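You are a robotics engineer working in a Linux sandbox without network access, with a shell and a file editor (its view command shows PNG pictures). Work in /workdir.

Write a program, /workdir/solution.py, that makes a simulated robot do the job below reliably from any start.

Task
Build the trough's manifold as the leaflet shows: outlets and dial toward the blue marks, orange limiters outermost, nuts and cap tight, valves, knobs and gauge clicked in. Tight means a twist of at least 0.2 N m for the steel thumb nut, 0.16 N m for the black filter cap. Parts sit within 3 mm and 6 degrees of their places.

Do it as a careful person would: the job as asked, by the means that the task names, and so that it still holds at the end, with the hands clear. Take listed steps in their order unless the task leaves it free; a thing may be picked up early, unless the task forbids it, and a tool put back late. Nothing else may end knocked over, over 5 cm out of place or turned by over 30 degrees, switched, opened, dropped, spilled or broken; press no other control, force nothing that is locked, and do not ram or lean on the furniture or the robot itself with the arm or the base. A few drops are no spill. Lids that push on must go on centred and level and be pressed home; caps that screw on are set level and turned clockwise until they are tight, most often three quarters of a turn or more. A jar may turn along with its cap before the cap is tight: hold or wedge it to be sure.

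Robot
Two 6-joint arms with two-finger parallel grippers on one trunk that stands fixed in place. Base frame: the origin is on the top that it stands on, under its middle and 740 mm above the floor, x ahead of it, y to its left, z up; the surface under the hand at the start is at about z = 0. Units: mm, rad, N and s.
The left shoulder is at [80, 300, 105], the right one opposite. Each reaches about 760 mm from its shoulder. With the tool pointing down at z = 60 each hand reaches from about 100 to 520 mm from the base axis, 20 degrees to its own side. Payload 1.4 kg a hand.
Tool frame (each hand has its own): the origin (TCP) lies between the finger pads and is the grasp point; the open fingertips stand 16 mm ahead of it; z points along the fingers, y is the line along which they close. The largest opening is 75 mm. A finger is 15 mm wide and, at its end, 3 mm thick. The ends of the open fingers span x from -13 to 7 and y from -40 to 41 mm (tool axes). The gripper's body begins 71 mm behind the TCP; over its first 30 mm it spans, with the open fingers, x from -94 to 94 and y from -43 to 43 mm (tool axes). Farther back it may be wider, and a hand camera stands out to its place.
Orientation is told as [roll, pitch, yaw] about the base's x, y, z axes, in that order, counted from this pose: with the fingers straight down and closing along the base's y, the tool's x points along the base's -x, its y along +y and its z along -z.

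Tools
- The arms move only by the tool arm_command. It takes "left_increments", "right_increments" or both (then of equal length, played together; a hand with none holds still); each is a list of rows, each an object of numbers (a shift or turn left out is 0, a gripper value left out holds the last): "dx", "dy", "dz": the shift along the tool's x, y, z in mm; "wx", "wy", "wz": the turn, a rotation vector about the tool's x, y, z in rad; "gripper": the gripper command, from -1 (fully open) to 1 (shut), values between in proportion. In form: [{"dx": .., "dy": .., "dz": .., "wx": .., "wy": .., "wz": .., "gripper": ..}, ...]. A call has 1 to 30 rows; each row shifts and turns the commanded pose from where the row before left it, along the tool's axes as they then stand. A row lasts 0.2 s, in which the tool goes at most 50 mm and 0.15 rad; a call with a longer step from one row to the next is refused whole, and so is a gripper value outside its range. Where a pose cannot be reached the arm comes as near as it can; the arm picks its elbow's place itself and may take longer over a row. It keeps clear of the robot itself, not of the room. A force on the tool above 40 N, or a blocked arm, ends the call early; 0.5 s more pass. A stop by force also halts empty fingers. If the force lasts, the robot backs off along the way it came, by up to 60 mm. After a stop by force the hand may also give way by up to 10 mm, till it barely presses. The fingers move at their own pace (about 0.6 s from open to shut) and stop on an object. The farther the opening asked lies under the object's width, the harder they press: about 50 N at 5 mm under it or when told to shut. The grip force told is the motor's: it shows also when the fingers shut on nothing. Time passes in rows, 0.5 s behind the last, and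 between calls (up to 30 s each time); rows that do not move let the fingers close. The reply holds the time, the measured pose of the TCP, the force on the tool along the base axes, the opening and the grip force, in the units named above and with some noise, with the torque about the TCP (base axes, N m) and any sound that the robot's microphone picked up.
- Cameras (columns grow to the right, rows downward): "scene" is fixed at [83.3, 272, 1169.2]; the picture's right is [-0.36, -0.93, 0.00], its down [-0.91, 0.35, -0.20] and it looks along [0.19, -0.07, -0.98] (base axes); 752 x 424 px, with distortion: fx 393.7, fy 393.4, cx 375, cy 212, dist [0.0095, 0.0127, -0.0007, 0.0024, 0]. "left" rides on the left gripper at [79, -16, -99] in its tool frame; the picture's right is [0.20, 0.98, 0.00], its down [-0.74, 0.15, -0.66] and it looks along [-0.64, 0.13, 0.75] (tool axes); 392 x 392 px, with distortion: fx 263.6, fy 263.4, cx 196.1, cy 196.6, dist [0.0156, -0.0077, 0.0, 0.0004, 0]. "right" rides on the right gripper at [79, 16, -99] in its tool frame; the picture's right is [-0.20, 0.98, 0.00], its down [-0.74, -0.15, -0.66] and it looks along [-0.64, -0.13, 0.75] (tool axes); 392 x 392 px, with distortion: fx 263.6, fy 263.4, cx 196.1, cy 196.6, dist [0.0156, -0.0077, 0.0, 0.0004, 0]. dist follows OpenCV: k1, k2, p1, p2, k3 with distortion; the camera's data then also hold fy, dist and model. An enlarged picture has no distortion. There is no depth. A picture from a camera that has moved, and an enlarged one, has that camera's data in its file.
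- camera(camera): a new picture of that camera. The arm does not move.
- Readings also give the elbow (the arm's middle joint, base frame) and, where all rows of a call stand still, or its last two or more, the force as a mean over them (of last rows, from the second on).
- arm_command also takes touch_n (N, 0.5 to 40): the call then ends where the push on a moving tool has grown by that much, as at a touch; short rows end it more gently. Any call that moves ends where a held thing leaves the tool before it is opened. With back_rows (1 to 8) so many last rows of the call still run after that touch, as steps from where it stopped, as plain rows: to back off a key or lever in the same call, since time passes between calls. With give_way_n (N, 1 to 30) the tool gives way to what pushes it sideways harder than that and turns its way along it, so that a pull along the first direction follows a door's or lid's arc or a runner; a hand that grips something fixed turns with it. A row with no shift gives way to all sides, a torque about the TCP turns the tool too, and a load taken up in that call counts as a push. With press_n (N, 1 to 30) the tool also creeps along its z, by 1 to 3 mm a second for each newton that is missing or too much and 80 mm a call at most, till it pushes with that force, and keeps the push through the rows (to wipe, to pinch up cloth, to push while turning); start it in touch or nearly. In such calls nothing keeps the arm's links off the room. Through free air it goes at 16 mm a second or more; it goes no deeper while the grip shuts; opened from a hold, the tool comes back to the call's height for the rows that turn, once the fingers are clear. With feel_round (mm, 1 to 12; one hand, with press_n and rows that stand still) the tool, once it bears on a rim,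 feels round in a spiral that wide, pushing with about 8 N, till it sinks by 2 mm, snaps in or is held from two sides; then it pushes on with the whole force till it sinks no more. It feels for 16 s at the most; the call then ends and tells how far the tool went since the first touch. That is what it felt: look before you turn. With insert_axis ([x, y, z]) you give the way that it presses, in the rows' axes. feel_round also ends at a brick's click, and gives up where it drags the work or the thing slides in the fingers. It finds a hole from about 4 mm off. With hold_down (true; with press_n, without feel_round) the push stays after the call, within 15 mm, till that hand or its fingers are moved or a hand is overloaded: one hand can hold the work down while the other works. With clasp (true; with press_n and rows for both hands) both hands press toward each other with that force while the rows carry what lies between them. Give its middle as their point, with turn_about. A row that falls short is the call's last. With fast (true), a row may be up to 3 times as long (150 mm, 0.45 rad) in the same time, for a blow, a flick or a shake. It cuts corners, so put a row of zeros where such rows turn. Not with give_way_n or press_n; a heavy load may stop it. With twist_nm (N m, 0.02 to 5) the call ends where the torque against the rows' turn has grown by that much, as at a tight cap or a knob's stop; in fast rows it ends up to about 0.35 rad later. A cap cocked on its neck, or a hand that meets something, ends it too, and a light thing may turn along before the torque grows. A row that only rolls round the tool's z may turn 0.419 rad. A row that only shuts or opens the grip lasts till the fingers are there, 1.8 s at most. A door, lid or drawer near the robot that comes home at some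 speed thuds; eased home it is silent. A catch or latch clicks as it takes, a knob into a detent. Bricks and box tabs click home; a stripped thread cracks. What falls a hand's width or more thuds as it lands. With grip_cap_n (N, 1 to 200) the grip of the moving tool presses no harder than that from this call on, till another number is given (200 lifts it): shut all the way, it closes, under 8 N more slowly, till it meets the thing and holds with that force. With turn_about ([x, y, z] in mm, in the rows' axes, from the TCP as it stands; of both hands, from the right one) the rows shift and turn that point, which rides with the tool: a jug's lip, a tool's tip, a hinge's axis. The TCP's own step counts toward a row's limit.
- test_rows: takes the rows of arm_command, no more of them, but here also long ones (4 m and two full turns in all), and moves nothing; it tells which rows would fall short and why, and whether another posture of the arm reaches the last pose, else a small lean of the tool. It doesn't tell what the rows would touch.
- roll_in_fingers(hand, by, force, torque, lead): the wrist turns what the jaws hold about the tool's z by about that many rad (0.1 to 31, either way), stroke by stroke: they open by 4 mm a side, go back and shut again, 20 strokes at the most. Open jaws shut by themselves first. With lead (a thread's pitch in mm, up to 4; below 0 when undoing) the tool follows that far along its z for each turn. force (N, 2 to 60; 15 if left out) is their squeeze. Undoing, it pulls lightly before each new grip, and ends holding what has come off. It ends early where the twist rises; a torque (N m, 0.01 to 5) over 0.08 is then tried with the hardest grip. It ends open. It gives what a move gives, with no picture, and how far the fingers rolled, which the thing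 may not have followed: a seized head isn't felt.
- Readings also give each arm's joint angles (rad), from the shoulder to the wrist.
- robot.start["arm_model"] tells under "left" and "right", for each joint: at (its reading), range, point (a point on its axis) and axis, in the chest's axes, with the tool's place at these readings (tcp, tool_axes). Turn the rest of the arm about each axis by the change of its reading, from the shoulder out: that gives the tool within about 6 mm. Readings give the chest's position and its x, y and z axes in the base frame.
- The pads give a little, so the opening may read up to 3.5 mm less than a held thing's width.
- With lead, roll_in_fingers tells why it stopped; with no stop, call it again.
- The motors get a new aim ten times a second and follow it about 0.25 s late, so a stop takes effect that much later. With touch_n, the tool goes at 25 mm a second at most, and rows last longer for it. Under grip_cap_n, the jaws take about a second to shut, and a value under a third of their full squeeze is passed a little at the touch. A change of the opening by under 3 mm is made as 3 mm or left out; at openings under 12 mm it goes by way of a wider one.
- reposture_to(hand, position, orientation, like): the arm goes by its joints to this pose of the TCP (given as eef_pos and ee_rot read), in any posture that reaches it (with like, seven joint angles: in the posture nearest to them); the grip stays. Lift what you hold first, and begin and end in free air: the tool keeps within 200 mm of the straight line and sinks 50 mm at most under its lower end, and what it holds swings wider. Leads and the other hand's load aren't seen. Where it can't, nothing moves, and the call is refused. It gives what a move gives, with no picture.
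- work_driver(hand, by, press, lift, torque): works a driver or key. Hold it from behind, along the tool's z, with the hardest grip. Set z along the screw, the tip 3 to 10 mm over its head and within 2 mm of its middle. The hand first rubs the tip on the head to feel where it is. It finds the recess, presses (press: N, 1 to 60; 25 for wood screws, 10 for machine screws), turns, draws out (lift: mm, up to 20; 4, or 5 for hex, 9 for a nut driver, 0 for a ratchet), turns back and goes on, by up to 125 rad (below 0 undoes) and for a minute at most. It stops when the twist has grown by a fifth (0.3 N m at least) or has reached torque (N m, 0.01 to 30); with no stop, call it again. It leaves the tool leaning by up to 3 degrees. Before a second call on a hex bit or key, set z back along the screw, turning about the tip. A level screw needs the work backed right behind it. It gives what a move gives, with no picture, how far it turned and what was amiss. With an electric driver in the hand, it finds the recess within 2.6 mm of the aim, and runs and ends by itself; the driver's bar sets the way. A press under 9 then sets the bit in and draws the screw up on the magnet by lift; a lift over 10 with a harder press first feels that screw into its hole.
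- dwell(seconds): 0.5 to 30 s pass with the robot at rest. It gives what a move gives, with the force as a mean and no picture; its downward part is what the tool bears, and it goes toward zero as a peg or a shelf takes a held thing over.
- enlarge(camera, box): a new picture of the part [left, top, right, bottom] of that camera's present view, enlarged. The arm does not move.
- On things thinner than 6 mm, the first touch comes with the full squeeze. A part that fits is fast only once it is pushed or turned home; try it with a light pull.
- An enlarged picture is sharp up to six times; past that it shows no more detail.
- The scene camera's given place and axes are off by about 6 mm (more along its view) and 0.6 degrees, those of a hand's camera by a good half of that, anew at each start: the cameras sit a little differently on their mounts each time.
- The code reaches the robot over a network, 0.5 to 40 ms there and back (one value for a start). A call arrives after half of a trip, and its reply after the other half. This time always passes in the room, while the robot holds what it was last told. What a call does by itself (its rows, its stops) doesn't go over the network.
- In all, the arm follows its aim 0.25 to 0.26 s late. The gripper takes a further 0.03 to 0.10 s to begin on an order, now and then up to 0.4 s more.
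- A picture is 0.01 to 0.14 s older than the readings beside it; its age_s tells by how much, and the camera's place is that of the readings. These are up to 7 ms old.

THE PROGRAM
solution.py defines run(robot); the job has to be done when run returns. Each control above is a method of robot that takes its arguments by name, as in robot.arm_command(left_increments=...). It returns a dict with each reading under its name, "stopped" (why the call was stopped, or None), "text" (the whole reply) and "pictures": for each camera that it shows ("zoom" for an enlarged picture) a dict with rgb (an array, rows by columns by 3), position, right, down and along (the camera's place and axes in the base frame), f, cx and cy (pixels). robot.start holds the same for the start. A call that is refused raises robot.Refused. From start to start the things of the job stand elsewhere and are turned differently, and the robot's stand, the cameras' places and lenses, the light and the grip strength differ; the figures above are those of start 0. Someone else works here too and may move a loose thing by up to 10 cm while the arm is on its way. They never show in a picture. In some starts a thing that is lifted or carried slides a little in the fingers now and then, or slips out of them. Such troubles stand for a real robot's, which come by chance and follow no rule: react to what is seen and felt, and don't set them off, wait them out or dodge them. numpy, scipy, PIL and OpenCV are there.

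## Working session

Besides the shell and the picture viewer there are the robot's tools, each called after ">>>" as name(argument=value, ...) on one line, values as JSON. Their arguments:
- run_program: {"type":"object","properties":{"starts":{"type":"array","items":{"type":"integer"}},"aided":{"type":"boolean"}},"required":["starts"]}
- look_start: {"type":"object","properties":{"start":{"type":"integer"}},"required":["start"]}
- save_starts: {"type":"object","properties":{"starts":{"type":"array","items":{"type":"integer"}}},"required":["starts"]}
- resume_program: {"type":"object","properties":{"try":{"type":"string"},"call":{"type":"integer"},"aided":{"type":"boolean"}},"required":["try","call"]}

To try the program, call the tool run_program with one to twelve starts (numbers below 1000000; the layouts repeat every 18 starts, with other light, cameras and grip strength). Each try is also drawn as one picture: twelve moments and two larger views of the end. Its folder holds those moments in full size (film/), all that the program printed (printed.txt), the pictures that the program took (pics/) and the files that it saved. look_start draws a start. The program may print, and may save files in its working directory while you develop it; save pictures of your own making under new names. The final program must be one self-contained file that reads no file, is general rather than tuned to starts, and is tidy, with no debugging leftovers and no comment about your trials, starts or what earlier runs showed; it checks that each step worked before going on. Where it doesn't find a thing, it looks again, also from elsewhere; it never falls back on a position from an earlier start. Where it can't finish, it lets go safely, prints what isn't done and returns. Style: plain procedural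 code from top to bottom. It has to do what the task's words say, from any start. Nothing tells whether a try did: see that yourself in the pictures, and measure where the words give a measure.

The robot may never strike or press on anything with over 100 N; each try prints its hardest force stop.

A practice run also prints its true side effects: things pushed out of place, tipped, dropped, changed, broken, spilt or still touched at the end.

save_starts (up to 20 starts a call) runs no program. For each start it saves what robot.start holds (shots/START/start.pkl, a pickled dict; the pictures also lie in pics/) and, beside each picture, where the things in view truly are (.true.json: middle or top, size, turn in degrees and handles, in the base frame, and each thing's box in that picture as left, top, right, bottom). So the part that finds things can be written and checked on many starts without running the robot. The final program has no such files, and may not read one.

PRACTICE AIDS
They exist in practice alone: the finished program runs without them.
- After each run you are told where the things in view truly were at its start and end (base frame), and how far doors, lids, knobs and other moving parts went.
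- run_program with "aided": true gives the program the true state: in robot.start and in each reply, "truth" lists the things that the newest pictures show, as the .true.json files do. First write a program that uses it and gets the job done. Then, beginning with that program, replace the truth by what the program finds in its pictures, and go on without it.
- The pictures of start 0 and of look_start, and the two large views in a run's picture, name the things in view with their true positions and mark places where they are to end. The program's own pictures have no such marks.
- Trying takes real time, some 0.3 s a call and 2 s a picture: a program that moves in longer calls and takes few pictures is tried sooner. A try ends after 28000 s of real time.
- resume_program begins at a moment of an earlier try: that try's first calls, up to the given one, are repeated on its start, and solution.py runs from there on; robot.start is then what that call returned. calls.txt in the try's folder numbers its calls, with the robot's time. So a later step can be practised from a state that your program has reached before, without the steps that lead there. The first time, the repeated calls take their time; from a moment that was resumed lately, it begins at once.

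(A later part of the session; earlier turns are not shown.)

```bash
cd /workdir && cat src/p6_survey.py
```

```text
# ---------------------------------------------------------------- surveying the bench

CELL = 2.5
GRID = np.stack(np.meshgrid(np.arange(-80, 740, CELL), np.arange(-780, 960, CELL), [0], indexing="ij"), -1)[:, :, 0]
KINDS_BY_COLOUR = {"blue": ["knob"], "green": ["limiter"], "orange": ["limiter"],
                   "grey": ["valve", "nut", "filter"], "black": ["cap", "gauge"]}


def free_pixels(view):
    """A picture that is 1 where no finger is in the way."""
    u, v = np.meshgrid(np.arange(4, 392, 8), np.arange(4, 392, 8))
    rays = np.dstack([(np.dstack([u, v]) - view.centre) / view.f, np.ones(u.shape)])
    free = ~behind_fingers(view, view.p + 300 * rays @ view.R.T, 4)
    return cv2.resize(free.astype(np.float32), (392, 392))


def colours_at(view, points):
    """A view's colours at a grid of points, and where the view shows these well."""
    pixels, rays = project(view, points), points - view.p
    shown = in_picture(view, pixels) & (rays @ view.R[:, 2] > 50) & (-unit(rays)[..., 2] > 0.5)
    shown &= sample(free_pixels(view), pixels) > 0.9
    maps = colours_of(view.arm, sample(cv2.GaussianBlur(view.rgb, (0, 0), 0.7), pixels))
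    return {colour: share * shown for colour, share in maps.items()}, shown.astype(np.float32)


def colour_votes(colours, points):
    """From 1 where all photos show one of these colours at a point to -1 where none does."""
    coloured, seen = 0, 0
    for view in world.photos:
        place_view(view)
        maps, shown = colours_at(view, points)
        coloured, seen = coloured + sum(maps[colour] for colour in colours), seen + shown
    return np.float32((2 * coloured - seen) / (seen + 0.2))


def stencil(test, size):
    """A mask on the grid's cells, size mm to each side, from a test of x and y."""
    x, y = np.meshgrid(*[np.arange(-size, size + 1, CELL)] * 2, indexing="ij")
    return test(x, y).astype(np.float32)


def find_bar(colours, height, half_size, yaws):
    """The place and yaw at which a bar of these colours best fits the photos so far, and how well."""
    signed = colour_votes(colours, GRID + height * Z)
    best = []
    for yaw in np.radians(yaws):
        def outlined(margin):
            return stencil(lambda x, y: (abs(x * np.cos(yaw) + y * np.sin(yaw)) < half_size[0] + margin)
                           & (abs(y * np.cos(yaw) - x * np.sin(yaw)) < half_size[1] + margin), 260)
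        inner, band = outlined(0), outlined(35) - outlined(0)
        score = cv2.filter2D(signed, -1, inner / inner.sum() - band / band.sum(), borderType=cv2.BORDER_CONSTANT)
        best.append((score.max(), GRID.reshape(-1, 3)[score.argmax()], rot(2, yaw)))
    return max(best, key=lambda found: found[0])


def find_board():
    """The long grey board with bare wood round it."""
    colours = ["grey", "blue"] + ["brass"] * (world.pipe is not None and world.pipe.placed)
    score, middle, R = find_bar(colours, BOARD_TOP, (52.5, 200), np.arange(-30, 31, 1.5))
    if score < 0.7:
        raise Trouble("the board was not found")
    world.board = Record(p=middle + R @ [8.2, 0, BOARD_TOP], R=R, in_doubt=False)


def find_bench():
    """Takes the workplace's axes from the board, and finds where the leaflet stands behind it."""
    world.bench = Record(p=world.board.p * [1, 1, 0], R=world.board.R)
    z, y = np.meshgrid(np.arange(8, 50, 3), np.arange(-400, 401, 2), indexing="ij")
    points = np.dstack([LEAFLET_FOOT + LEAFLET_LEAN * z, y, z]) @ world.bench.R.T + world.bench.p
    votes = np.convolve(colour_votes(["grey", "blue"], points).mean(0), np.ones(LEAFLET_HALF + 1), "same")
    world.leaflet_y = y[0, votes.argmax()]


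def first_look():
    """Looks about from a safe height."""
    for arm in world.arms:
        glide(arm, line_to(arm, arm.p + 25 * Z, turn(-0.1 * Y) @ arm.R), opening=0)
        for yaw in (0.9, 0, -0.9):
            R = rot(2, yaw * arm.side) @ rot(1, -0.2) @ DOWN
            travel(arm, solve(arm, arm.base + [215, 0, 325] + R @ TOOL, R))
            world.photos.append(photo(arm))
        park(arm)
    find_board()
    find_bench()


def on_bench(points):
    """Whether a loose part could lie at these points."""
    x, y, _ = np.moveaxis((points - world.bench.p) @ world.bench.R, -1, 0)
    behind_leaflet = (x > LEAFLET_FOOT + 10) & (abs(y - world.leaflet_y) < LEAFLET_HALF - 15)
    at_the_dryer = (y < -535) & (x > -25)
    return (points[..., 0] > -45) & (x < 395) & (y > -610) & (y < 560) & ~behind_leaflet & ~at_the_dryer


def viewpoints(arm, count):
    """Random free postures that hold the camera over the bench, looking down."""
    q = world.random.uniform([-2.2, -1.0, 0.6, 0.2, -0.9, -2.0], [2.2, 1.3, 2.6, 1.45, 0.9, 2.0], (count, 6))
    p, R = tool_pose(arm, q)
    eye, look = p + R @ arm.mount_p, R @ arm.mount_R[:, 2]
    q = q[(eye[:, 2] > 170) & (eye[:, 2] < 380) & (look[:, 2] < -0.72) & (joint_margin(arm, q) > 0.03)]
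    return q[clearance(arm, q, 0) > 30]


def would_show(arm, q, points):
    """For each posture and each point, whether the camera would see it well."""
    p, R = tool_pose(arm, q)
    eye = p + R @ arm.mount_p
    rays = points - eye[:, None]
    x, y, z = np.moveaxis(rays @ (R @ arm.mount_R), -1, 0)
    shown = (np.maximum(abs(x), abs(y)) < 0.62 * z) & (abs(x) > 0.7 * (y + 0.3 * z)) & (y < 0.28 * z)
    shown &= (length(rays) < 460) & (-unit(rays)[..., 2] > 0.62)
    tall = [b for b in obstacles() if b[5] > 60]
    middles, radii = arm_balls(arm, q, 0)
    for share in (0.15, 0.4, 0.7):
        i, j = np.nonzero(shown)
        between = points[j] - share * rays[i, j]
        shown[i, j] = (block_gaps(between, tall) > 0) & (length(between[:, None] - middles[i, -5:]) > 50).all(1)
    return shown


def resting_poses(kind, middle, tilt, height):
    """The poses in which a part may rest at a tilt with its middle at a height over a point."""
    yaws = np.arange(0, 360, 15 if 0 < tilt < 180 or kind == "pipe" else 360)
    turns = rot(2, np.radians(yaws)) @ rot(1, np.radians(tilt))
    return [(np.r_[middle[:2], height] - R[:, 2] * SIZES[kind][0] / 2, R) for R in turns]


def spots(view):
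    """Where the view shows a small patch of a part's colour: (strength, colour, place), strongest first."""
    maps, shown = colours_at(view, GRID + 13 * Z)
    allowed = on_bench(GRID) & (shown > 0)
    for arm in world.arms:
        allowed &= (abs(GRID - arm.told.base)[..., :2] > [30, 90]).any(-1)
    found = []
    for colour in KINDS_BY_COLOUR:
        inner, outer = {"blue": (14, 27), "grey": (9, 26), "black": (16, 32)}.get(colour, (7, 18))
        disc = stencil(lambda x, y: np.hypot(x, y) <= inner, 40)
        sides = []
        for way in np.arange(6) * np.pi / 3:
            arc = stencil(lambda x, y: (abs(np.hypot(x, y) - outer) <= 5) & (abs(wrap(np.arctan2(y, x) - way)) < 0.6), 40)
            sides.append(cv2.filter2D(maps[colour], -1, arc / arc.sum()))
        score = cv2.filter2D(maps[colour], -1, disc / disc.sum()) - np.sort(sides, 0)[-3:].mean(0)
        peaks = (score == cv2.dilate(score, np.ones((15, 15)))) & (score > 0.42) & allowed
        found += [(score[i, j], colour, GRID[i, j] + 13 * Z) for i, j in np.argwhere(peaks)]
    return sorted(found, key=lambda spot: -spot[0])


def middle_of(kind, p, R):
    return p + R[:, 2] * SIZES[kind][0] / 2


def identify(view, kinds, place, doubt, any_way):
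    """The best fit of a part of these kinds that rests near a place: in a usual way or, having fallen, in any."""
    fits, ground = [], ground_under(place) if any_way else 0
    spread = [15, 15, 2 + doubt, 0.03 + doubt / 200, 0.03 + doubt / 200, 0.3]
    for kind in kinds:
        ways = [find_shape(view, SHAPES[kind], resting_poses(kind, place, tilt, ground + height), 12 + doubt, spread)
                for tilt, height in RESTING[kind][:None if any_way else 3 if kind == "valve" else 1]]
        fits.append(max(ways, key=lambda fit: fit.count * (2 - 1 / (fit.share + 1e-6)) + 6 * (fit is ways[0])))
        fits[-1].kind = kind
    return max(fits, key=lambda fit: fit.share * (0.5 + fit.colour) * min(fit.count, 200) ** 0.3)


# ---------------------------------------------------------------- learning the arms' errors

def is_clear(fit):
    return fit.share > 0.55 and fit.colour > 0.3 and fit.count > 45


def tilt_of(R):
    return np.degrees(np.arccos(R[2, 2].clip(-1, 1)))


def note_sighting(view, fit, colour, any_way):
    """Keeps a part that was seen at rest."""
    tilt, height = min(RESTING[fit.kind], key=lambda rest: abs(rest[0] - tilt_of(fit.R)))
    height += ground_under(middle_of(fit.kind, fit.p, fit.R)) if any_way else 0
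    world.sightings.append(Record(
        arm=view.arm, read=view.read, kind=fit.kind, colour=colour, height=height, tilt=tilt,
        landmark=tilt == RESTING[fit.kind][0][0] and abs(tilt - tilt_of(fit.R)) < 10,
        seen=(middle_of(fit.kind, fit.p, fit.R) - view.p) @ view.R, R=view.R.T @ fit.R,
        weight=fit.share * (0.5 + fit.colour) * fit.count ** 0.5))


def sighted_pose(sighting):
    """Where a sighting puts its part, by what is now known of the arm."""
    eye, axes = camera_pose(sighting.arm, sighting.read)
    ray, R = axes @ sighting.seen, axes @ sighting.R
    return eye + ray * (sighting.height - eye[2]) / ray[2] - R[:, 2] * SIZES[sighting.kind][0] / 2, R


def calibrate(within):
    """Fits both arms' errors so that all sightings of a part, up to within mm apart, agree."""
    sightings = [s for arm in world.arms for s in world.sightings if s.arm is arm and s.landmark]
    if not sightings:
        return
    reads = [np.reshape([s.read for s in sightings if s.arm is arm], (-1, 6)) for arm in world.arms]
    seen, seen_axes, height, tilt, kind = (np.array([getattr(s, key) for s in sightings])
                                           for key in ("seen", "R", "height", "tilt", "kind"))
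    far = length(seen)

    def placed(x):
        errors = ERROR_MEAN + ERROR_SPREAD * x.reshape(2, -1)
        poses = [camera_pose(arm, q, e) for arm, q, e in zip(world.arms, reads, errors)]
        p, R = (np.concatenate(both) for both in zip(*poses))
        rays = apply(R, seen)
        scale = (height - p[:, 2]) / rays[:, 2]
        return (p + rays * scale[:, None])[:, :2], scale, apply(R, seen_axes[..., 2])

    def misses(x):
        ground, scale, axes = placed(x)
        lean = np.where(tilt[:, None] == 0, axes[:, :2], (axes[:, 2:] - np.cos(np.radians(tilt))[:, None]) * [1, 0])
        apart = (ground - same @ ground) / (0.2 + far[:, None] / 600)
        return np.r_[apart.ravel(), (scale - 1) / 0.005, lean.ravel() / 0.02]

    def costs(x):
        miss = misses(x)
        return np.r_[np.sign(miss) * np.sqrt(4 * np.log1p(miss ** 2 / 4)), x]

    x = np.ravel([(arm.errors - ERROR_MEAN) / ERROR_SPREAD for arm in world.arms])
    for rough, reach in ((True, within), (False, within), (False, min(within, 8))):
        ground = placed(x)[0]
        same = (length(ground[:, None] - ground) < reach) & (kind[:, None] == kind)
        same = same / far ** 2 / (same / far ** 2).sum(1, keepdims=True)
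        x = least_squares((lambda x: np.r_[misses(x) / 5, x]) if rough else costs, x,
                          loss="soft_l1" if rough else "linear", ftol=1e-4, max_nfev=15).x
    for arm, own in zip(world.arms, x.reshape(2, -1)):
        set_errors(arm, ERROR_MEAN + ERROR_SPREAD * own)
        locate(arm)


# ---------------------------------------------------------------- finding all parts

NEEDED = {("nut", "grey"): 2, ("filter", "grey"): 1, ("cap", "black"): 1, ("limiter", "orange"): 2,
          ("limiter", "green"): 2, ("valve", "grey"): 4, ("knob", "blue"): 4, ("gauge", "black"): 1}


def is_known(point):
    return any(length((middle_of(part.kind, part.p, part.R) - point)[:2]) < 12
               for part in world.parts if part.p is not None and part.kind != "pipe")


def look_about(arm, sought=None):
    """Takes a photo, and a close-up of each spot in it that may be a part, or the sought part."""
    view = photo(arm)
    world.photos.append(view)
    practised = sought or sum(s.arm is arm and s.landmark for s in world.sightings) >= 10
    places = [(colour, place) for _, colour, place in spots(view)
              if not sought or colour == sought.colour and not is_known(place)]
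    for colour, place in places[:10]:
        close = close_up(arm, place, 38)
        fit = identify(close, KINDS_BY_COLOUR[colour], place, 5 if practised else 20, bool(sought))
        if is_clear(fit):
            note_sighting(close, fit, colour, bool(sought))


def bench_cells(middle, radius):
    cells = GRID[4::10, 4::10].reshape(-1, 3)
    return cells[on_bench(cells) & (length(cells - middle) < radius)] + 10 * Z


def sweep(arm, cells, count, sought=None):
    """Looks at these points of the bench from up to count postures."""
    q = viewpoints(arm, 12000)
    shows, wanted, chosen = would_show(arm, q, cells), np.ones(len(cells)), []
    for _ in range(count):
        best = (shows @ wanted).argmax()
        if shows[best].any():
            chosen.append(q[best])
            wanted[shows[best]] *= 0.25
            shows[best] = False
    while chosen:
        goal = chosen.pop(int(np.argmin([abs(posture - arm.q).max() for posture in chosen])))
        try:
            travel(arm, goal, opening=0)
        except Trouble:
            continue
        rest(0.5)
        look_about(arm, sought)
        if not sought:
            calibrate(22)


def loose_parts(kind, colour):
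    return [part for part in world.parts if (part.kind, part.colour) == (kind, colour) and not part.placed]


def gather_parts():
    """Joins the sightings into parts, the best attested first."""
    poses = [sighted_pose(s) for s in world.sightings]
    middles = np.reshape([middle_of(s.kind, *pose) for s, pose in zip(world.sightings, poses)], (-1, 3))
    labels = [(s.kind, s.colour) for s in world.sightings]
    weights = np.array([s.weight for s in world.sightings])
    apart = length(middles[:, None] - middles)
    support = ((apart < 8) & np.array([[a == b for a in labels] for b in labels])) @ weights
    world.parts, taken = [], []
    for i in np.lexsort((-weights, -support.round(3))):
        if (apart[i, taken] > 17).all():
            taken.append(i)
            if len(loose_parts(*labels[i])) < NEEDED[labels[i]]:
                world.parts.append(Record(kind=labels[i][0], colour=labels[i][1], placed=False))
                note_rest(world.parts[-1], *poses[i])
                trace("part", *labels[i], world.parts[-1].p, round(tilt_of(poses[i][1])), round(support[i]))


def survey():
    """Finds the board and the parts, and learns the arms' errors on the way."""
    first_look()
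    for count in (10, 6, 6):
        for arm in world.arms:
            sweep(arm, bench_cells(arm.base, 2000), count)
            find_board()
            find_bench()
        gather_parts()
        if len(world.parts) == sum(NEEDED.values()):
            break
    for (kind, colour), count in [*NEEDED.items(), (("pipe", "brass"), 1)]:
        while len(loose_parts(kind, colour)) < count:
            trace("missing", kind, colour)
            world.parts.append(Record(kind=kind, colour=colour, p=None, last=world.bench.p, placed=False))
    world.pipe = world.parts[-1]
    measure_board()
    find_bench()
    find_pipe()


def photos_of(form, p, R, count):
    """The photos that show most of a placed shape."""
    for view in world.photos:
        place_view(view)
        view.range = length(p - view.p)
    return sorted(world.photos, key=lambda view: -len(outline(view, form, p, R)[0]) / view.range)[:count]


def fit_in_photos(views, form, p, R):
    """A flat-lying shape's pose that suits all these photos, and the share of its outline that they show."""
    spread = [6, 6, 2, 0.005, 0.005, 0.03]
    fits = [find_shape(view, form, [(p, R)], 9, spread) for view in views]
    weights = np.array([fit.count * fit.share ** 2 + 1e-6 for fit in fits])
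    middle = np.average([fit.p for fit in fits], 0, weights)
    yaw = heading(np.average([fit.R[:, 0] for fit in fits], 0, weights))
    share = sum(fit.count for fit in fits) / sum(fit.count / (fit.share + 1e-6) + 5 for fit in fits)
    return Record(p=np.r_[middle[:2], p[2]], R=rot(2, yaw), share=share)


def find_pipe():
    """Finds the long brass bar, then which way round it lies and which socket is which."""
    score, p, R = find_bar(["brass"], 30, (15, 165), np.arange(-90, 90, 2))
    if score < 0.5:
        raise Trouble("the pipe was not found")
    form, fits = SHAPES["pipe"], []
    views = photos_of(form, p, R, 5)
    for way in (0, np.pi):
        poses = [(p, R @ rot(2, way + yaw)) for yaw in np.arange(-0.08, 0.09, 0.02)]
        first = max((find_shape(view, form, poses, 30, [20, 20, 2, 0.005, 0.005, 0.05]) for view in views[:2]),
                    key=lambda fit: fit.share)
        fits += [fit_in_photos(views, form, (first.p + shift * first.R[:, 1]) * [1, 1, 0], first.R)
                 for shift in (-46, 0, 46)]
    best = max(fits, key=lambda fit: fit.share)
    trace("pipe", [round(float(fit.share), 2) for fit in fits], best.p)
    note_rest(world.pipe, best.p, best.R)


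def measure_board():
    board, form = world.board, SHAPES["board"]
    fit = fit_in_photos(photos_of(form, board.p, board.R, 6), form, board.p, board.R)
    trace("board", fit.p, fit.R[:, 0] * 1000, fit.share)
    board.p, board.R = fit.p, fit.R


def look_at(point, distance, from_way):
    """Brings a hand's camera to where it has a free look at a point. Returns that arm."""
    count, options = 1500, []
    for arm in world.arms:
        uniform = world.random.uniform
        R = rot(2, uniform(-np.pi, np.pi, count)) @ rot(1, uniform(-0.8, 0.4, count))
        R = R @ rot(0, uniform(-0.6, 0.6, count)) @ DOWN
        rays = unit(apply(R @ arm.mount_R, uniform([-0.3, -0.5, 1], [0.3, -0.25, 1], (count, 3))))
        far = distance * np.exp(abs(world.random.normal(0, 0.35, count)))
        q, gap = room_for(arm, point - rays * far[:, None] - R @ arm.mount_p, R, arm.width, load_balls(arm))
        costs = far / distance + 0.15 * abs(q - arm.q).max(1) + (0.5 if abs(arm.q - PARKED).max() < 0.2 else 0)
        costs += length(rays + from_way)
        free = np.flatnonzero((gap > 20) & (joint_margin(arm, q) > 0.04) & (rays[:, 2] < -0.55))
        free = free[would_show(arm, q[free], point[None])[:, 0]]
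        options += [(costs[i], arm, q[i]) for i in free]
    for _, arm, q in sorted(options, key=lambda option: option[0])[:8]:
        try:
            travel(arm, q)
        except Trouble:
            continue
        rest(0.5)
        return arm
    raise Trouble("no camera can get a look at a place")
```

```bash
cd /workdir && cat src/p7_plan.py src/p8_handle.py
```

```text
# ---------------------------------------------------------------- choosing grips

# For each kind: its width in the fingers, the squeeze, and how far up it the fingertips end from above.
GRIPS = {"limiter": (15.7, 25, 9), "knob": (35, 50, 4), "cap": (37, 24, 13), "filter": (19, 20, 26),
         "valve": (24, 50, 13), "nut": (25, 45, 19.5), "gauge": (40, 50, 34), "pipe": (24.6, 50, 31)}
# How far up its axis the fingers cross a part that lies, and how far past the axis their tips go.
CROSSING = {"limiter": (12, 4), "knob": (10, 4), "cap": (18, 5.5), "filter": (28, 5.5),
            "valve": (19, 5.5), "nut": (27.5, 5.5), "gauge": (42, 5.5)}
HOVER = 42


def grip(point, lean, depth, width, cost, frame=np.eye(3)):
    """The tool's pose in a part's axes, its fingertips by depth past a point; lean 0 comes from above."""
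    R = frame @ rot(1, -np.radians(lean)) @ DOWN
    return Record(p=point + R[:, 2] * (depth - 16), R=R, width=width, cost=cost)


def flipped(grips):
    """The grips, and the same with the camera on the other side."""
    return grips + [Record(**dict(vars(g), R=g.R @ rot(2, np.pi))) for g in grips]


def grips_for(part):
    """The grips that suit the way in which a part rests."""
    kind, (width, _, tips), tall = part.kind, GRIPS[part.kind], SIZES[part.kind][0]
    if kind == "pipe":
        return [grip(np.array([0, OUTLET_Y[0], tips + abs(lean) / 7]), lean, 0, width,
                     0.9 * np.sin(yaw) ** 2 + abs(lean) / 60, rot(2, yaw))
                for yaw in np.radians(np.arange(0, 360, 15)) for lean in (0, -12, -24, 12, 24)]
    if is_upright(part.R):
        return [grip((tips + 5 + 5.5 * np.sin(np.radians(abs(lean)))) * Z, lean, 5, width, abs(lean) / 25)
                for lean in (0, -10, -20, -30, -38, -45, 10, 20, 30, 38, 45, 52)]
    crossing, depth = CROSSING[kind]
    if is_upright(-part.R):
        width = 15 if kind == "nut" else width
        return flipped([grip((tall - crossing) * Z, lean, depth, width, 0) for lean in range(115, 156, 5)])
    grips = [grip(crossing * Z, lean, depth, width, 0) for lean in range(35, 130, 5)]
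    if kind == "gauge":
        grips += [grip(crossing * Z, lean, depth, width, 0.1, rot(0, spin))
                  for lean in range(45, 136, 15) for spin in (-0.9, -0.45, 0.45, 0.9)]
    else:
        grips += [grip(tall / 2 * Z, lean, 4.5, tall, 0.6, rot(0, np.pi / 2)) for lean in range(38, 143, 13)]
    return flipped(grips)


def is_upright(R):
    return R[2, 2] > 0.8


def has_fallen_over(part):
    """Whether a part has to be set on the bench another way up before it can be used."""
    return is_upright(-part.R) or RESTING[part.kind][0][0] == 0 and not is_upright(part.R)


def spun(p, R, step=10):
    """A pose, turned about its own z in steps, with no cost for any of them."""
    turns = R @ rot(2, np.radians(np.arange(0, 360, step)))
    return Record(p=np.tile(p, (len(turns), 1)), R=turns, cost=np.zeros(len(turns)))


def only(p, R):
    return Record(p=p[None], R=R[None], cost=np.zeros(1))


def same_poses(part):
    """The poses that can't be told from the part's own."""
    if part.kind in ("pipe", "gauge"):
        return only(part.p, part.R)
    if abs(part.R[2, 2]) > 0.8:
        return spun(part.p, part.R)
    spins = np.array([0, -0.18, 0.18, -0.36, 0.36])
    return Record(p=np.tile(part.p, (5, 1)), R=part.R @ rot(2, spins), cost=1.5 * abs(spins))


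def merits(arm, part, poses, grips, play):
    """For each pose of a part and each grip: how well the arm can come down to it, from above 0 to 3.

    After setbacks chance has a say in it, so that other grips get their turn.
    """
    merit = np.zeros((len(poses.p), len(grips)))
    for width in {g.width for g in grips}:
        some = [i for i, g in enumerate(grips) if g.width == width]
        p = poses.p[:, None] + apply(poses.R[:, None], [grips[i].p for i in some])
        R = poses.R[:, None] @ np.array([grips[i].R for i in some])
        q = solve(arm, p, R)
        margin = joint_margin(arm, q)
        good = margin > 0.025
        if good.any():
            q = np.linspace(q[good], over(arm, q[good], HOVER), 3)
            gap = clearance(arm, q, width + play, skip=[part]).min(0)
            room = clearance(arm, q[0] - SHOULDER_JOINT * 0.02, width + play + 8, skip=[part])
            value = 1 + np.minimum(margin[good] / 0.25, 1) + np.clip(np.minimum(room / 9, gap / 2.5), 0, 1)
            merit[np.ix_(np.arange(len(p)), some)] += np.bincount(np.flatnonzero(good), value * (gap > 0.8),
                                                                  good.size).reshape(good.shape)
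    costs = poses.cost[:, None] + [g.cost for g in grips]
    costs = costs + world.unrest * (world.random.random(merit.shape) + world.random.random() - 0.5)
    return np.where(merit > 0, np.maximum(merit - costs, 0.01), 0)


def best_move(arm, part, starts, goals, grips):
    """The best way for an arm to take a part from one of the starts to one of the goals, or None."""
    taking = merits(arm, part, starts, grips, 16)
    usable = np.flatnonzero(taking.any(0))
    if not len(usable):
        return None
    taking, grips = taking[:, usable], [grips[i] for i in usable]
    setting = merits(arm, part, goals, grips, 8)
    if is_upright(goals.R[0]) and not is_upright(starts.R[0]):
        setting *= [abs(g.R[2, 1]) < 0.01 for g in grips]
    merit = np.minimum(taking.max(0), setting.max(0)) * (0.7 + 0.05 * (taking.max(0) + setting.max(0)))
    if not merit.any():
        return None
    g = merit.argmax()
    i, j = taking[:, g].argmax(), setting[:, g].argmax()
    return Record(arm=arm, part=part, grip=grips[g], merit=merit[g],
                  start=(starts.p[i], starts.R[i]), goal=(goals.p[j], goals.R[j]))


def best_of(moves):
    return max(filter(None, moves), key=lambda move: move.merit, default=None)


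def direct_move(part, goals):
    return best_of(best_move(arm, part, same_poses(part), goals, grips_for(part)) for arm in world.arms)


def free_spots(part):
    """Points of the bench with room for a part, the roomiest first."""
    points = GRID[::8, ::8].reshape(-1, 3)
    points = points[on_bench(points) & (points[:, 0] > 130)]
    room = np.minimum(block_gaps(points + 5 * Z, obstacles([part])), room_gaps(points + 99 * Z))
    room = np.minimum(room, 70) - 0.12 * abs(np.min([length(points - arm.base) for arm in world.arms], 0) - 310)
    spots = []
    for i in np.argsort(-room):
        if room[i] > 22 and all(length(points[i] - spot) > 55 for spot in spots):
            spots.append(points[i])
    return spots


def relay_move(part, goals, enough):
    """A move to a free spot on the bench from which the part can then be taken on, or None."""
    if not any(merits(arm, part, same_poses(part), grips_for(part), 16).any() for arm in world.arms):
        return None
    best, ways = None, RESTING[part.kind]
    tilt, height = ways[1] if is_upright(-part.R) and ways[0][0] == 0 else ways[0]
    for spot in free_spots(part)[:40]:
        for p, R in resting_poses(part.kind, spot, tilt, height)[::2]:
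            staged = Record(**dict(vars(part), p=p, R=R))
            world.parts[:] = [staged if other is part else other for other in world.parts]
            onward = Record(merit=3) if has_fallen_over(staged) else direct_move(staged, goals)
            world.parts[:] = [part if other is staged else other for other in world.parts]
            if onward and (best is None or onward.merit > best.merit):
                move = direct_move(part, same_poses(staged))
                if move:
                    move.merit = min(move.merit, onward.merit)
                    best = best_of([best, move])
        if best and best.merit > enough:
            break
    return best


# ---------------------------------------------------------------- taking parts

def levelled(R):
    """A lying part's axes, turned about its z so that its x points down."""
    return R @ rot(2, heading(-R[2]))


def note_rest(part, p, R):
    """Keeps where a part rests on the bench."""
    if part.kind == "pipe":
        R = rot(2, heading(R[:, 0]))
    elif abs(R[2, 2]) > 0.95 and part.kind != "gauge":
        R = np.eye(3) if R[2, 2] > 0 else DOWN
    elif abs(R[2, 2]) < 0.8:
        R = levelled(R)
    part.p, part.R, part.seat, part.trusted = p, R, None, False


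def close_up_of(arm, kind, p, R, spare):
    if kind == "pipe":
        return close_up(arm, p + R @ [0, OUTLET_Y[0], 40], 110)
    return close_up(arm, middle_of(kind, p, R), length(SIZES[kind]) / 2 + spare)


def seen_at(arm, kind, p, R, within=8, covers=(), height_doubt=1.5):
    """The fit of a part in a close-up of the pose at which it is expected."""
    view = close_up_of(arm, kind, p, R, 6 + within)
    tilt = 0.012 if abs(R[2, 2]) > 0.95 else 0.04
    fit = find_shape(view, SHAPES[kind], [(p, R)], within, [6, 6, height_doubt, tilt, tilt, 0.1], covers)
    trace("  see", kind, fit.p - p, round(fit.share, 2), round(fit.colour, 2), round(fit.count))
    return fit


def lose(part, last):
    """Notes that a part is somewhere near the place where it last was."""
    part.p, part.last = None, last * [1, 1, 0]


def photograph(point):
    """Takes new photos of the bench round a point."""
    world.photos = []
    for arm in world.arms:
        sweep(arm, bench_cells(point, 300), 4, world.pipe)


def search(part):
    """Looks for a part that is not where it was, first near that place, then all over. Tells whether it is found."""
    if part.kind == "pipe":
        photograph(part.last)
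        find_pipe()
        return True
    near, far = sorted(world.arms, key=lambda arm: length(arm.base - part.last))
    for arm, radius, count in [(near, 40, 2), (far, 40, 1), (near, 200, 4), (far, 200, 3),
                               (near, 2000, 12), (far, 2000, 12)]:
        world.sightings = []
        sweep(arm, bench_cells(part.last, radius), count, part)
        for sighting in sorted(world.sightings, key=lambda s: -s.weight):
            p, R = sighted_pose(sighting)
            if sighting.kind == part.kind and not is_known(middle_of(part.kind, p, R)):
                trace("  found", part.kind, p, sighting.tilt, [(s.tilt, round(s.weight)) for s in world.sightings])
                note_rest(part, p, R)
                return True
    return False


def gripped(pose, grip):
    """The tool's pose for a grip on a part at a pose."""
    return pose[0] + pose[1] @ grip.p, pose[1] @ grip.R


def come_near(arm, p, R, opening=None):
    """Takes the hand to a little way before a pose, from where its camera sees what lies there."""
    backs = np.array([p - back * R[:, 2] + lift * Z for back, lift in ((42, 4), (30, 16), (15, 30))])
    q, gap = room_for(arm, backs, R, max(arm.width, opening or 0), load_balls(arm))
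    q = q[(gap > 3) & (joint_margin(arm, q) > 0.01)]
    travel(arm, q[0] if len(q) else over(arm, solve(arm, p, R), HOVER), opening)
    rest(0.5)


def come_down(arm, p, R):
    poise(arm, p, R, 8, 2)
    sink(arm, p[2])
    trace("  down", (arm.p - p) @ R)


def shut_on(arm, part, width):
    """Shuts the fingers and checks that they have met something of that width."""
    set_opening(arm, 0, GRIPS[part.kind][1])
    trace("  gripped", part.kind, arm.width, arm.squeeze)
    if abs(arm.width + 1.5 - width) > 4:
        raise Trouble("the fingers missed the %s" % part.kind)


def take(move):
    """Looks at a part from near by, grips it and lifts it."""
    arm, part, grip = move.arm, move.part, move.grip
    trace(part.kind, arm.name, round(move.merit, 1), part.p, round(tilt_of(part.R)), round(tilt_of(move.goal[1])), round(tilt_of(-move.start[1] @ move.grip.R)), round(tilt_of(-move.goal[1] @ move.grip.R)), world.reply["t"])
    come_near(arm, *gripped(move.start, grip), grip.width + 16)
    fit = seen_at(arm, part.kind, part.p, part.R)
    if not is_clear(fit):
        lose(part, part.p)
        raise Trouble("the %s is not where it had been" % part.kind)
    before = part.R
    note_rest(part, fit.p, fit.R)
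    start = part.p, part.R @ before.T @ move.start[1]
    come_down(arm, *gripped(start, grip))
    lose(part, part.p)
    shut_on(arm, part, grip.width)
    arm.held = Record(part=part, p=(start[0] - arm.p) @ arm.R, R=arm.R.T @ start[1], width=arm.width, origin=start)
    rise(arm, HOVER)
    rest(0.5)
    measure_held(arm)


def held_pose(arm):
    return arm.p + arm.R @ arm.held.p, arm.R @ arm.held.R


def hand_pose(arm, p, R):
    """The tool's pose that puts the held part at a pose."""
    R = R @ arm.held.R.T
    return p - R @ arm.held.p, R


def is_empty(arm):
    return arm.width < 0.5 * arm.held.width


def measure_held(arm):
    """Sees how the part sits in the fingers, in which it may have slid or turned."""
    held, kind = arm.held, arm.held.part.kind
    if is_empty(arm):
        raise Trouble("the %s slipped out of the fingers" % kind)
    view = close_up_of(arm, kind, *held_pose(arm), 12)
    view.p, view.R = (view.p - view.tool_p) @ view.tool_R, view.tool_R.T @ view.R
    view.tool_p, view.tool_R = np.zeros(3), np.eye(3)
    spread = [3, 3, 3, 0.03, 0.06, 0.03]
    fit = find_shape(view, SHAPES[kind], [(held.p, held.R)], 6, spread)
    if fit.share < 0.7:
        turns = rot(1, np.arange(-0.6, 0.61, 0.15))
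        slid = find_shape(view, SHAPES[kind], [(12 * Z + T @ (held.p - 12 * Z), T @ held.R) for T in turns], 14, spread)
        fit = slid if slid.share > fit.share + 0.08 else fit
    trace("  held", fit.p - held.p, (turn_vector(fit.R @ held.R.T) * 1000).round(), round(fit.share, 2), round(fit.count), arm.width)
    if fit.share < 0.45:
        raise Trouble("the %s sits badly in the fingers" % kind)
    held.p, held.R = fit.p, fit.R


# ---------------------------------------------------------------- setting parts down

def let_go(arm, spare=11):
    """Opens the fingers a little and goes up."""
    if arm.held:
        part = arm.held.part
        part.p, part.R = held_pose(arm)
    if arm.squeeze > 4:
        set_opening(arm, min(arm.width + spare, 75))
    arm.held = None
    rise(arm, HOVER)
    rest(0.5)


def lay_down(arm, p, R):
    """Sets the held part on the bench, where it may roll and so has to be looked for anew."""
    part = arm.held.part
    travel(arm, over(arm, solve(arm, *hand_pose(arm, p, R)), HOVER))
    rest(0.5)
    measure_held(arm)
    hand_p, hand_R = hand_pose(arm, p, R)
    poise(arm, hand_p, hand_R, 8, 5)
    sink(arm, hand_p[2] - 1.5, tries=2)
    let_go(arm, 15)
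    lose(part, part.p)


def fetch(parts, goals):
    """Gets one of these parts into a hand that can take it to one of the goals. Returns that move."""
    for _ in range(5):
        found = [part for part in parts if part.p is not None or search(part)]
        move = best_of(direct_move(part, goals) for part in found if not has_fallen_over(part))
        relay = None
        if move is None or move.merit < 1.5:
            relay = best_of(relay_move(part, goals, 2.0) for part in ([move.part] if move else found))
        if relay and (move is None or relay.merit > move.merit + 0.3):
            take(relay)
            lay_down(relay.arm, *relay.goal)
        elif move:
            take(move)
            return move
        else:
            break
    raise Trouble("no %s can be taken to its place" % parts[0].kind)


# ---------------------------------------------------------------- setting parts in

# For each kind: how far past the rim of its site the hand takes it, and the depth that shows it to be in.
DEPTHS = {"pipe": (24, 18), "nut": (10, 7.5), "filter": (18, 12), "cap": (4.5, 3.8),
          "limiter": (6, 4.3), "valve": (6, 4.3), "knob": (8, 5.5), "gauge": (6, 4.3)}


def assembly(with_board=False):
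    """All that has been set on the board and can be seen, as (shape, p, R)."""
    built = [(SHAPES[part.kind], part.p, part.R) for part in world.parts if part.placed and part.kind != "limiter"]
    return built + [(SHAPES["board"], world.board.p, world.board.R)] * with_board


def site_at(y, z):
    """A point on the line through the studs, with the shape of the things round it."""
    point, R = on_board(0, y, z), world.board.R
    things = assembly(with_board=y in LUG_Y or not world.pipe.placed)
    form = joined([(form, (p - point) @ R, R.T @ axes) for form, p, axes in things], 200)
    return Record(form=form, p=point, R=R, expected=point, doubt=5, radius=52, feet=np.zeros((1, 3)))


def measure_site(arm, site, cover):
    """Corrects a site's pose by a close-up, to agree with where this hand is taken to be. Tells whether it is known."""
    view = close_up(arm, site.p, site.radius)
    spread = [site.doubt, site.doubt, min(site.doubt, 2), 0.005, 0.005, 0.007]
    fit = find_shape(view, site.form, [(site.expected, world.board.R)], 2 * site.doubt, spread, [cover])
    trace("  site", fit.p - site.p, (turn_vector(fit.R @ site.R.T) * 1000).round(), round(fit.share, 2), round(fit.count))
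    if fit.share > 0.45 and fit.count > 26:
        site.p, site.R = fit.p, fit.R
        if site.doubt > 1:
            site.expected, site.doubt = fit.p, 1
    return site.doubt == 1


def find_site(arm, site, cover):
    if not measure_site(arm, site, cover):
        world.board.in_doubt = True
        raise Trouble("the board is not where it had been")


def depths_in(arm, site):
    """How far each foot of the held part has gone below a site."""
    p, R = held_pose(arm)
    return (site.p - p + site.feet @ (site.R - R).T)[:, 2]


def rock(arm):
    """Turns the held pipe to and fro about the upright, so that a lug that bears on its stud slips over it."""
    turns = rot(2, 0.09 * np.sin(np.arange(1, 25) * np.pi / 6) * np.linspace(0.6, 1, 24))
    glide(arm, solve(arm, arm.p, turns @ arm.R), push=0.7 * WEIGHTS["pipe"])


def stir(arm):
    """Slides the held part round on a rim under a light push, so that it drops in."""
    angles = np.arange(1, 25) * np.pi / 4
    way = apply(rot(2, angles), X) * 5 * np.sin(angles / 6)[:, None]
    glide(arm, solve(arm, arm.p + way, arm.R), push=2.5)


def lower_in(arm, site, depth):
    """Lowers the held part by depth into a site, as far as it goes lightly. Returns the depth reached."""
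    entry = min(depth, 6)
    sink(arm, arm.p[2] + depths_in(arm, site).mean() - entry, tries=2)
    trace("  entry", depths_in(arm, site))
    if depths_in(arm, site).min() > 3 and depth > entry + 1:
        glide(arm, line_to(arm, arm.p + (depths_in(arm, site).mean() - depth) * Z, step=4), push=1, stride=5)
        trace("  depth", depths_in(arm, site))
    return depths_in(arm, site).min()


def set_in(arm, site, R):
    """Lowers the held part into a site, and tries anew where it stays on the rim."""
    kind = arm.held.part.kind
    depth, needed = DEPTHS[kind]
    come_near(arm, *hand_pose(arm, site.p, R))
    for offset in (0, 0, 2 * X, -2 * X, 2 * Y, -2 * Y):
        for within in (4, 1):
            measure_held(arm)
            find_site(arm, site, (SHAPES[kind], *held_pose(arm)))
            poise(arm, *hand_pose(arm, site.p + offset, site.R @ world.board.R.T @ R), 7, within)
        if lower_in(arm, site, depth) > needed:
            return
        trace("  stir")
        rock(arm) if kind == "pipe" else stir(arm)
        if lower_in(arm, site, depth) > needed:
            return
        rise(arm, 14 + depths_in(arm, site).max())
        needed -= 0.3
    raise Trouble("the %s does not go in" % kind)
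```

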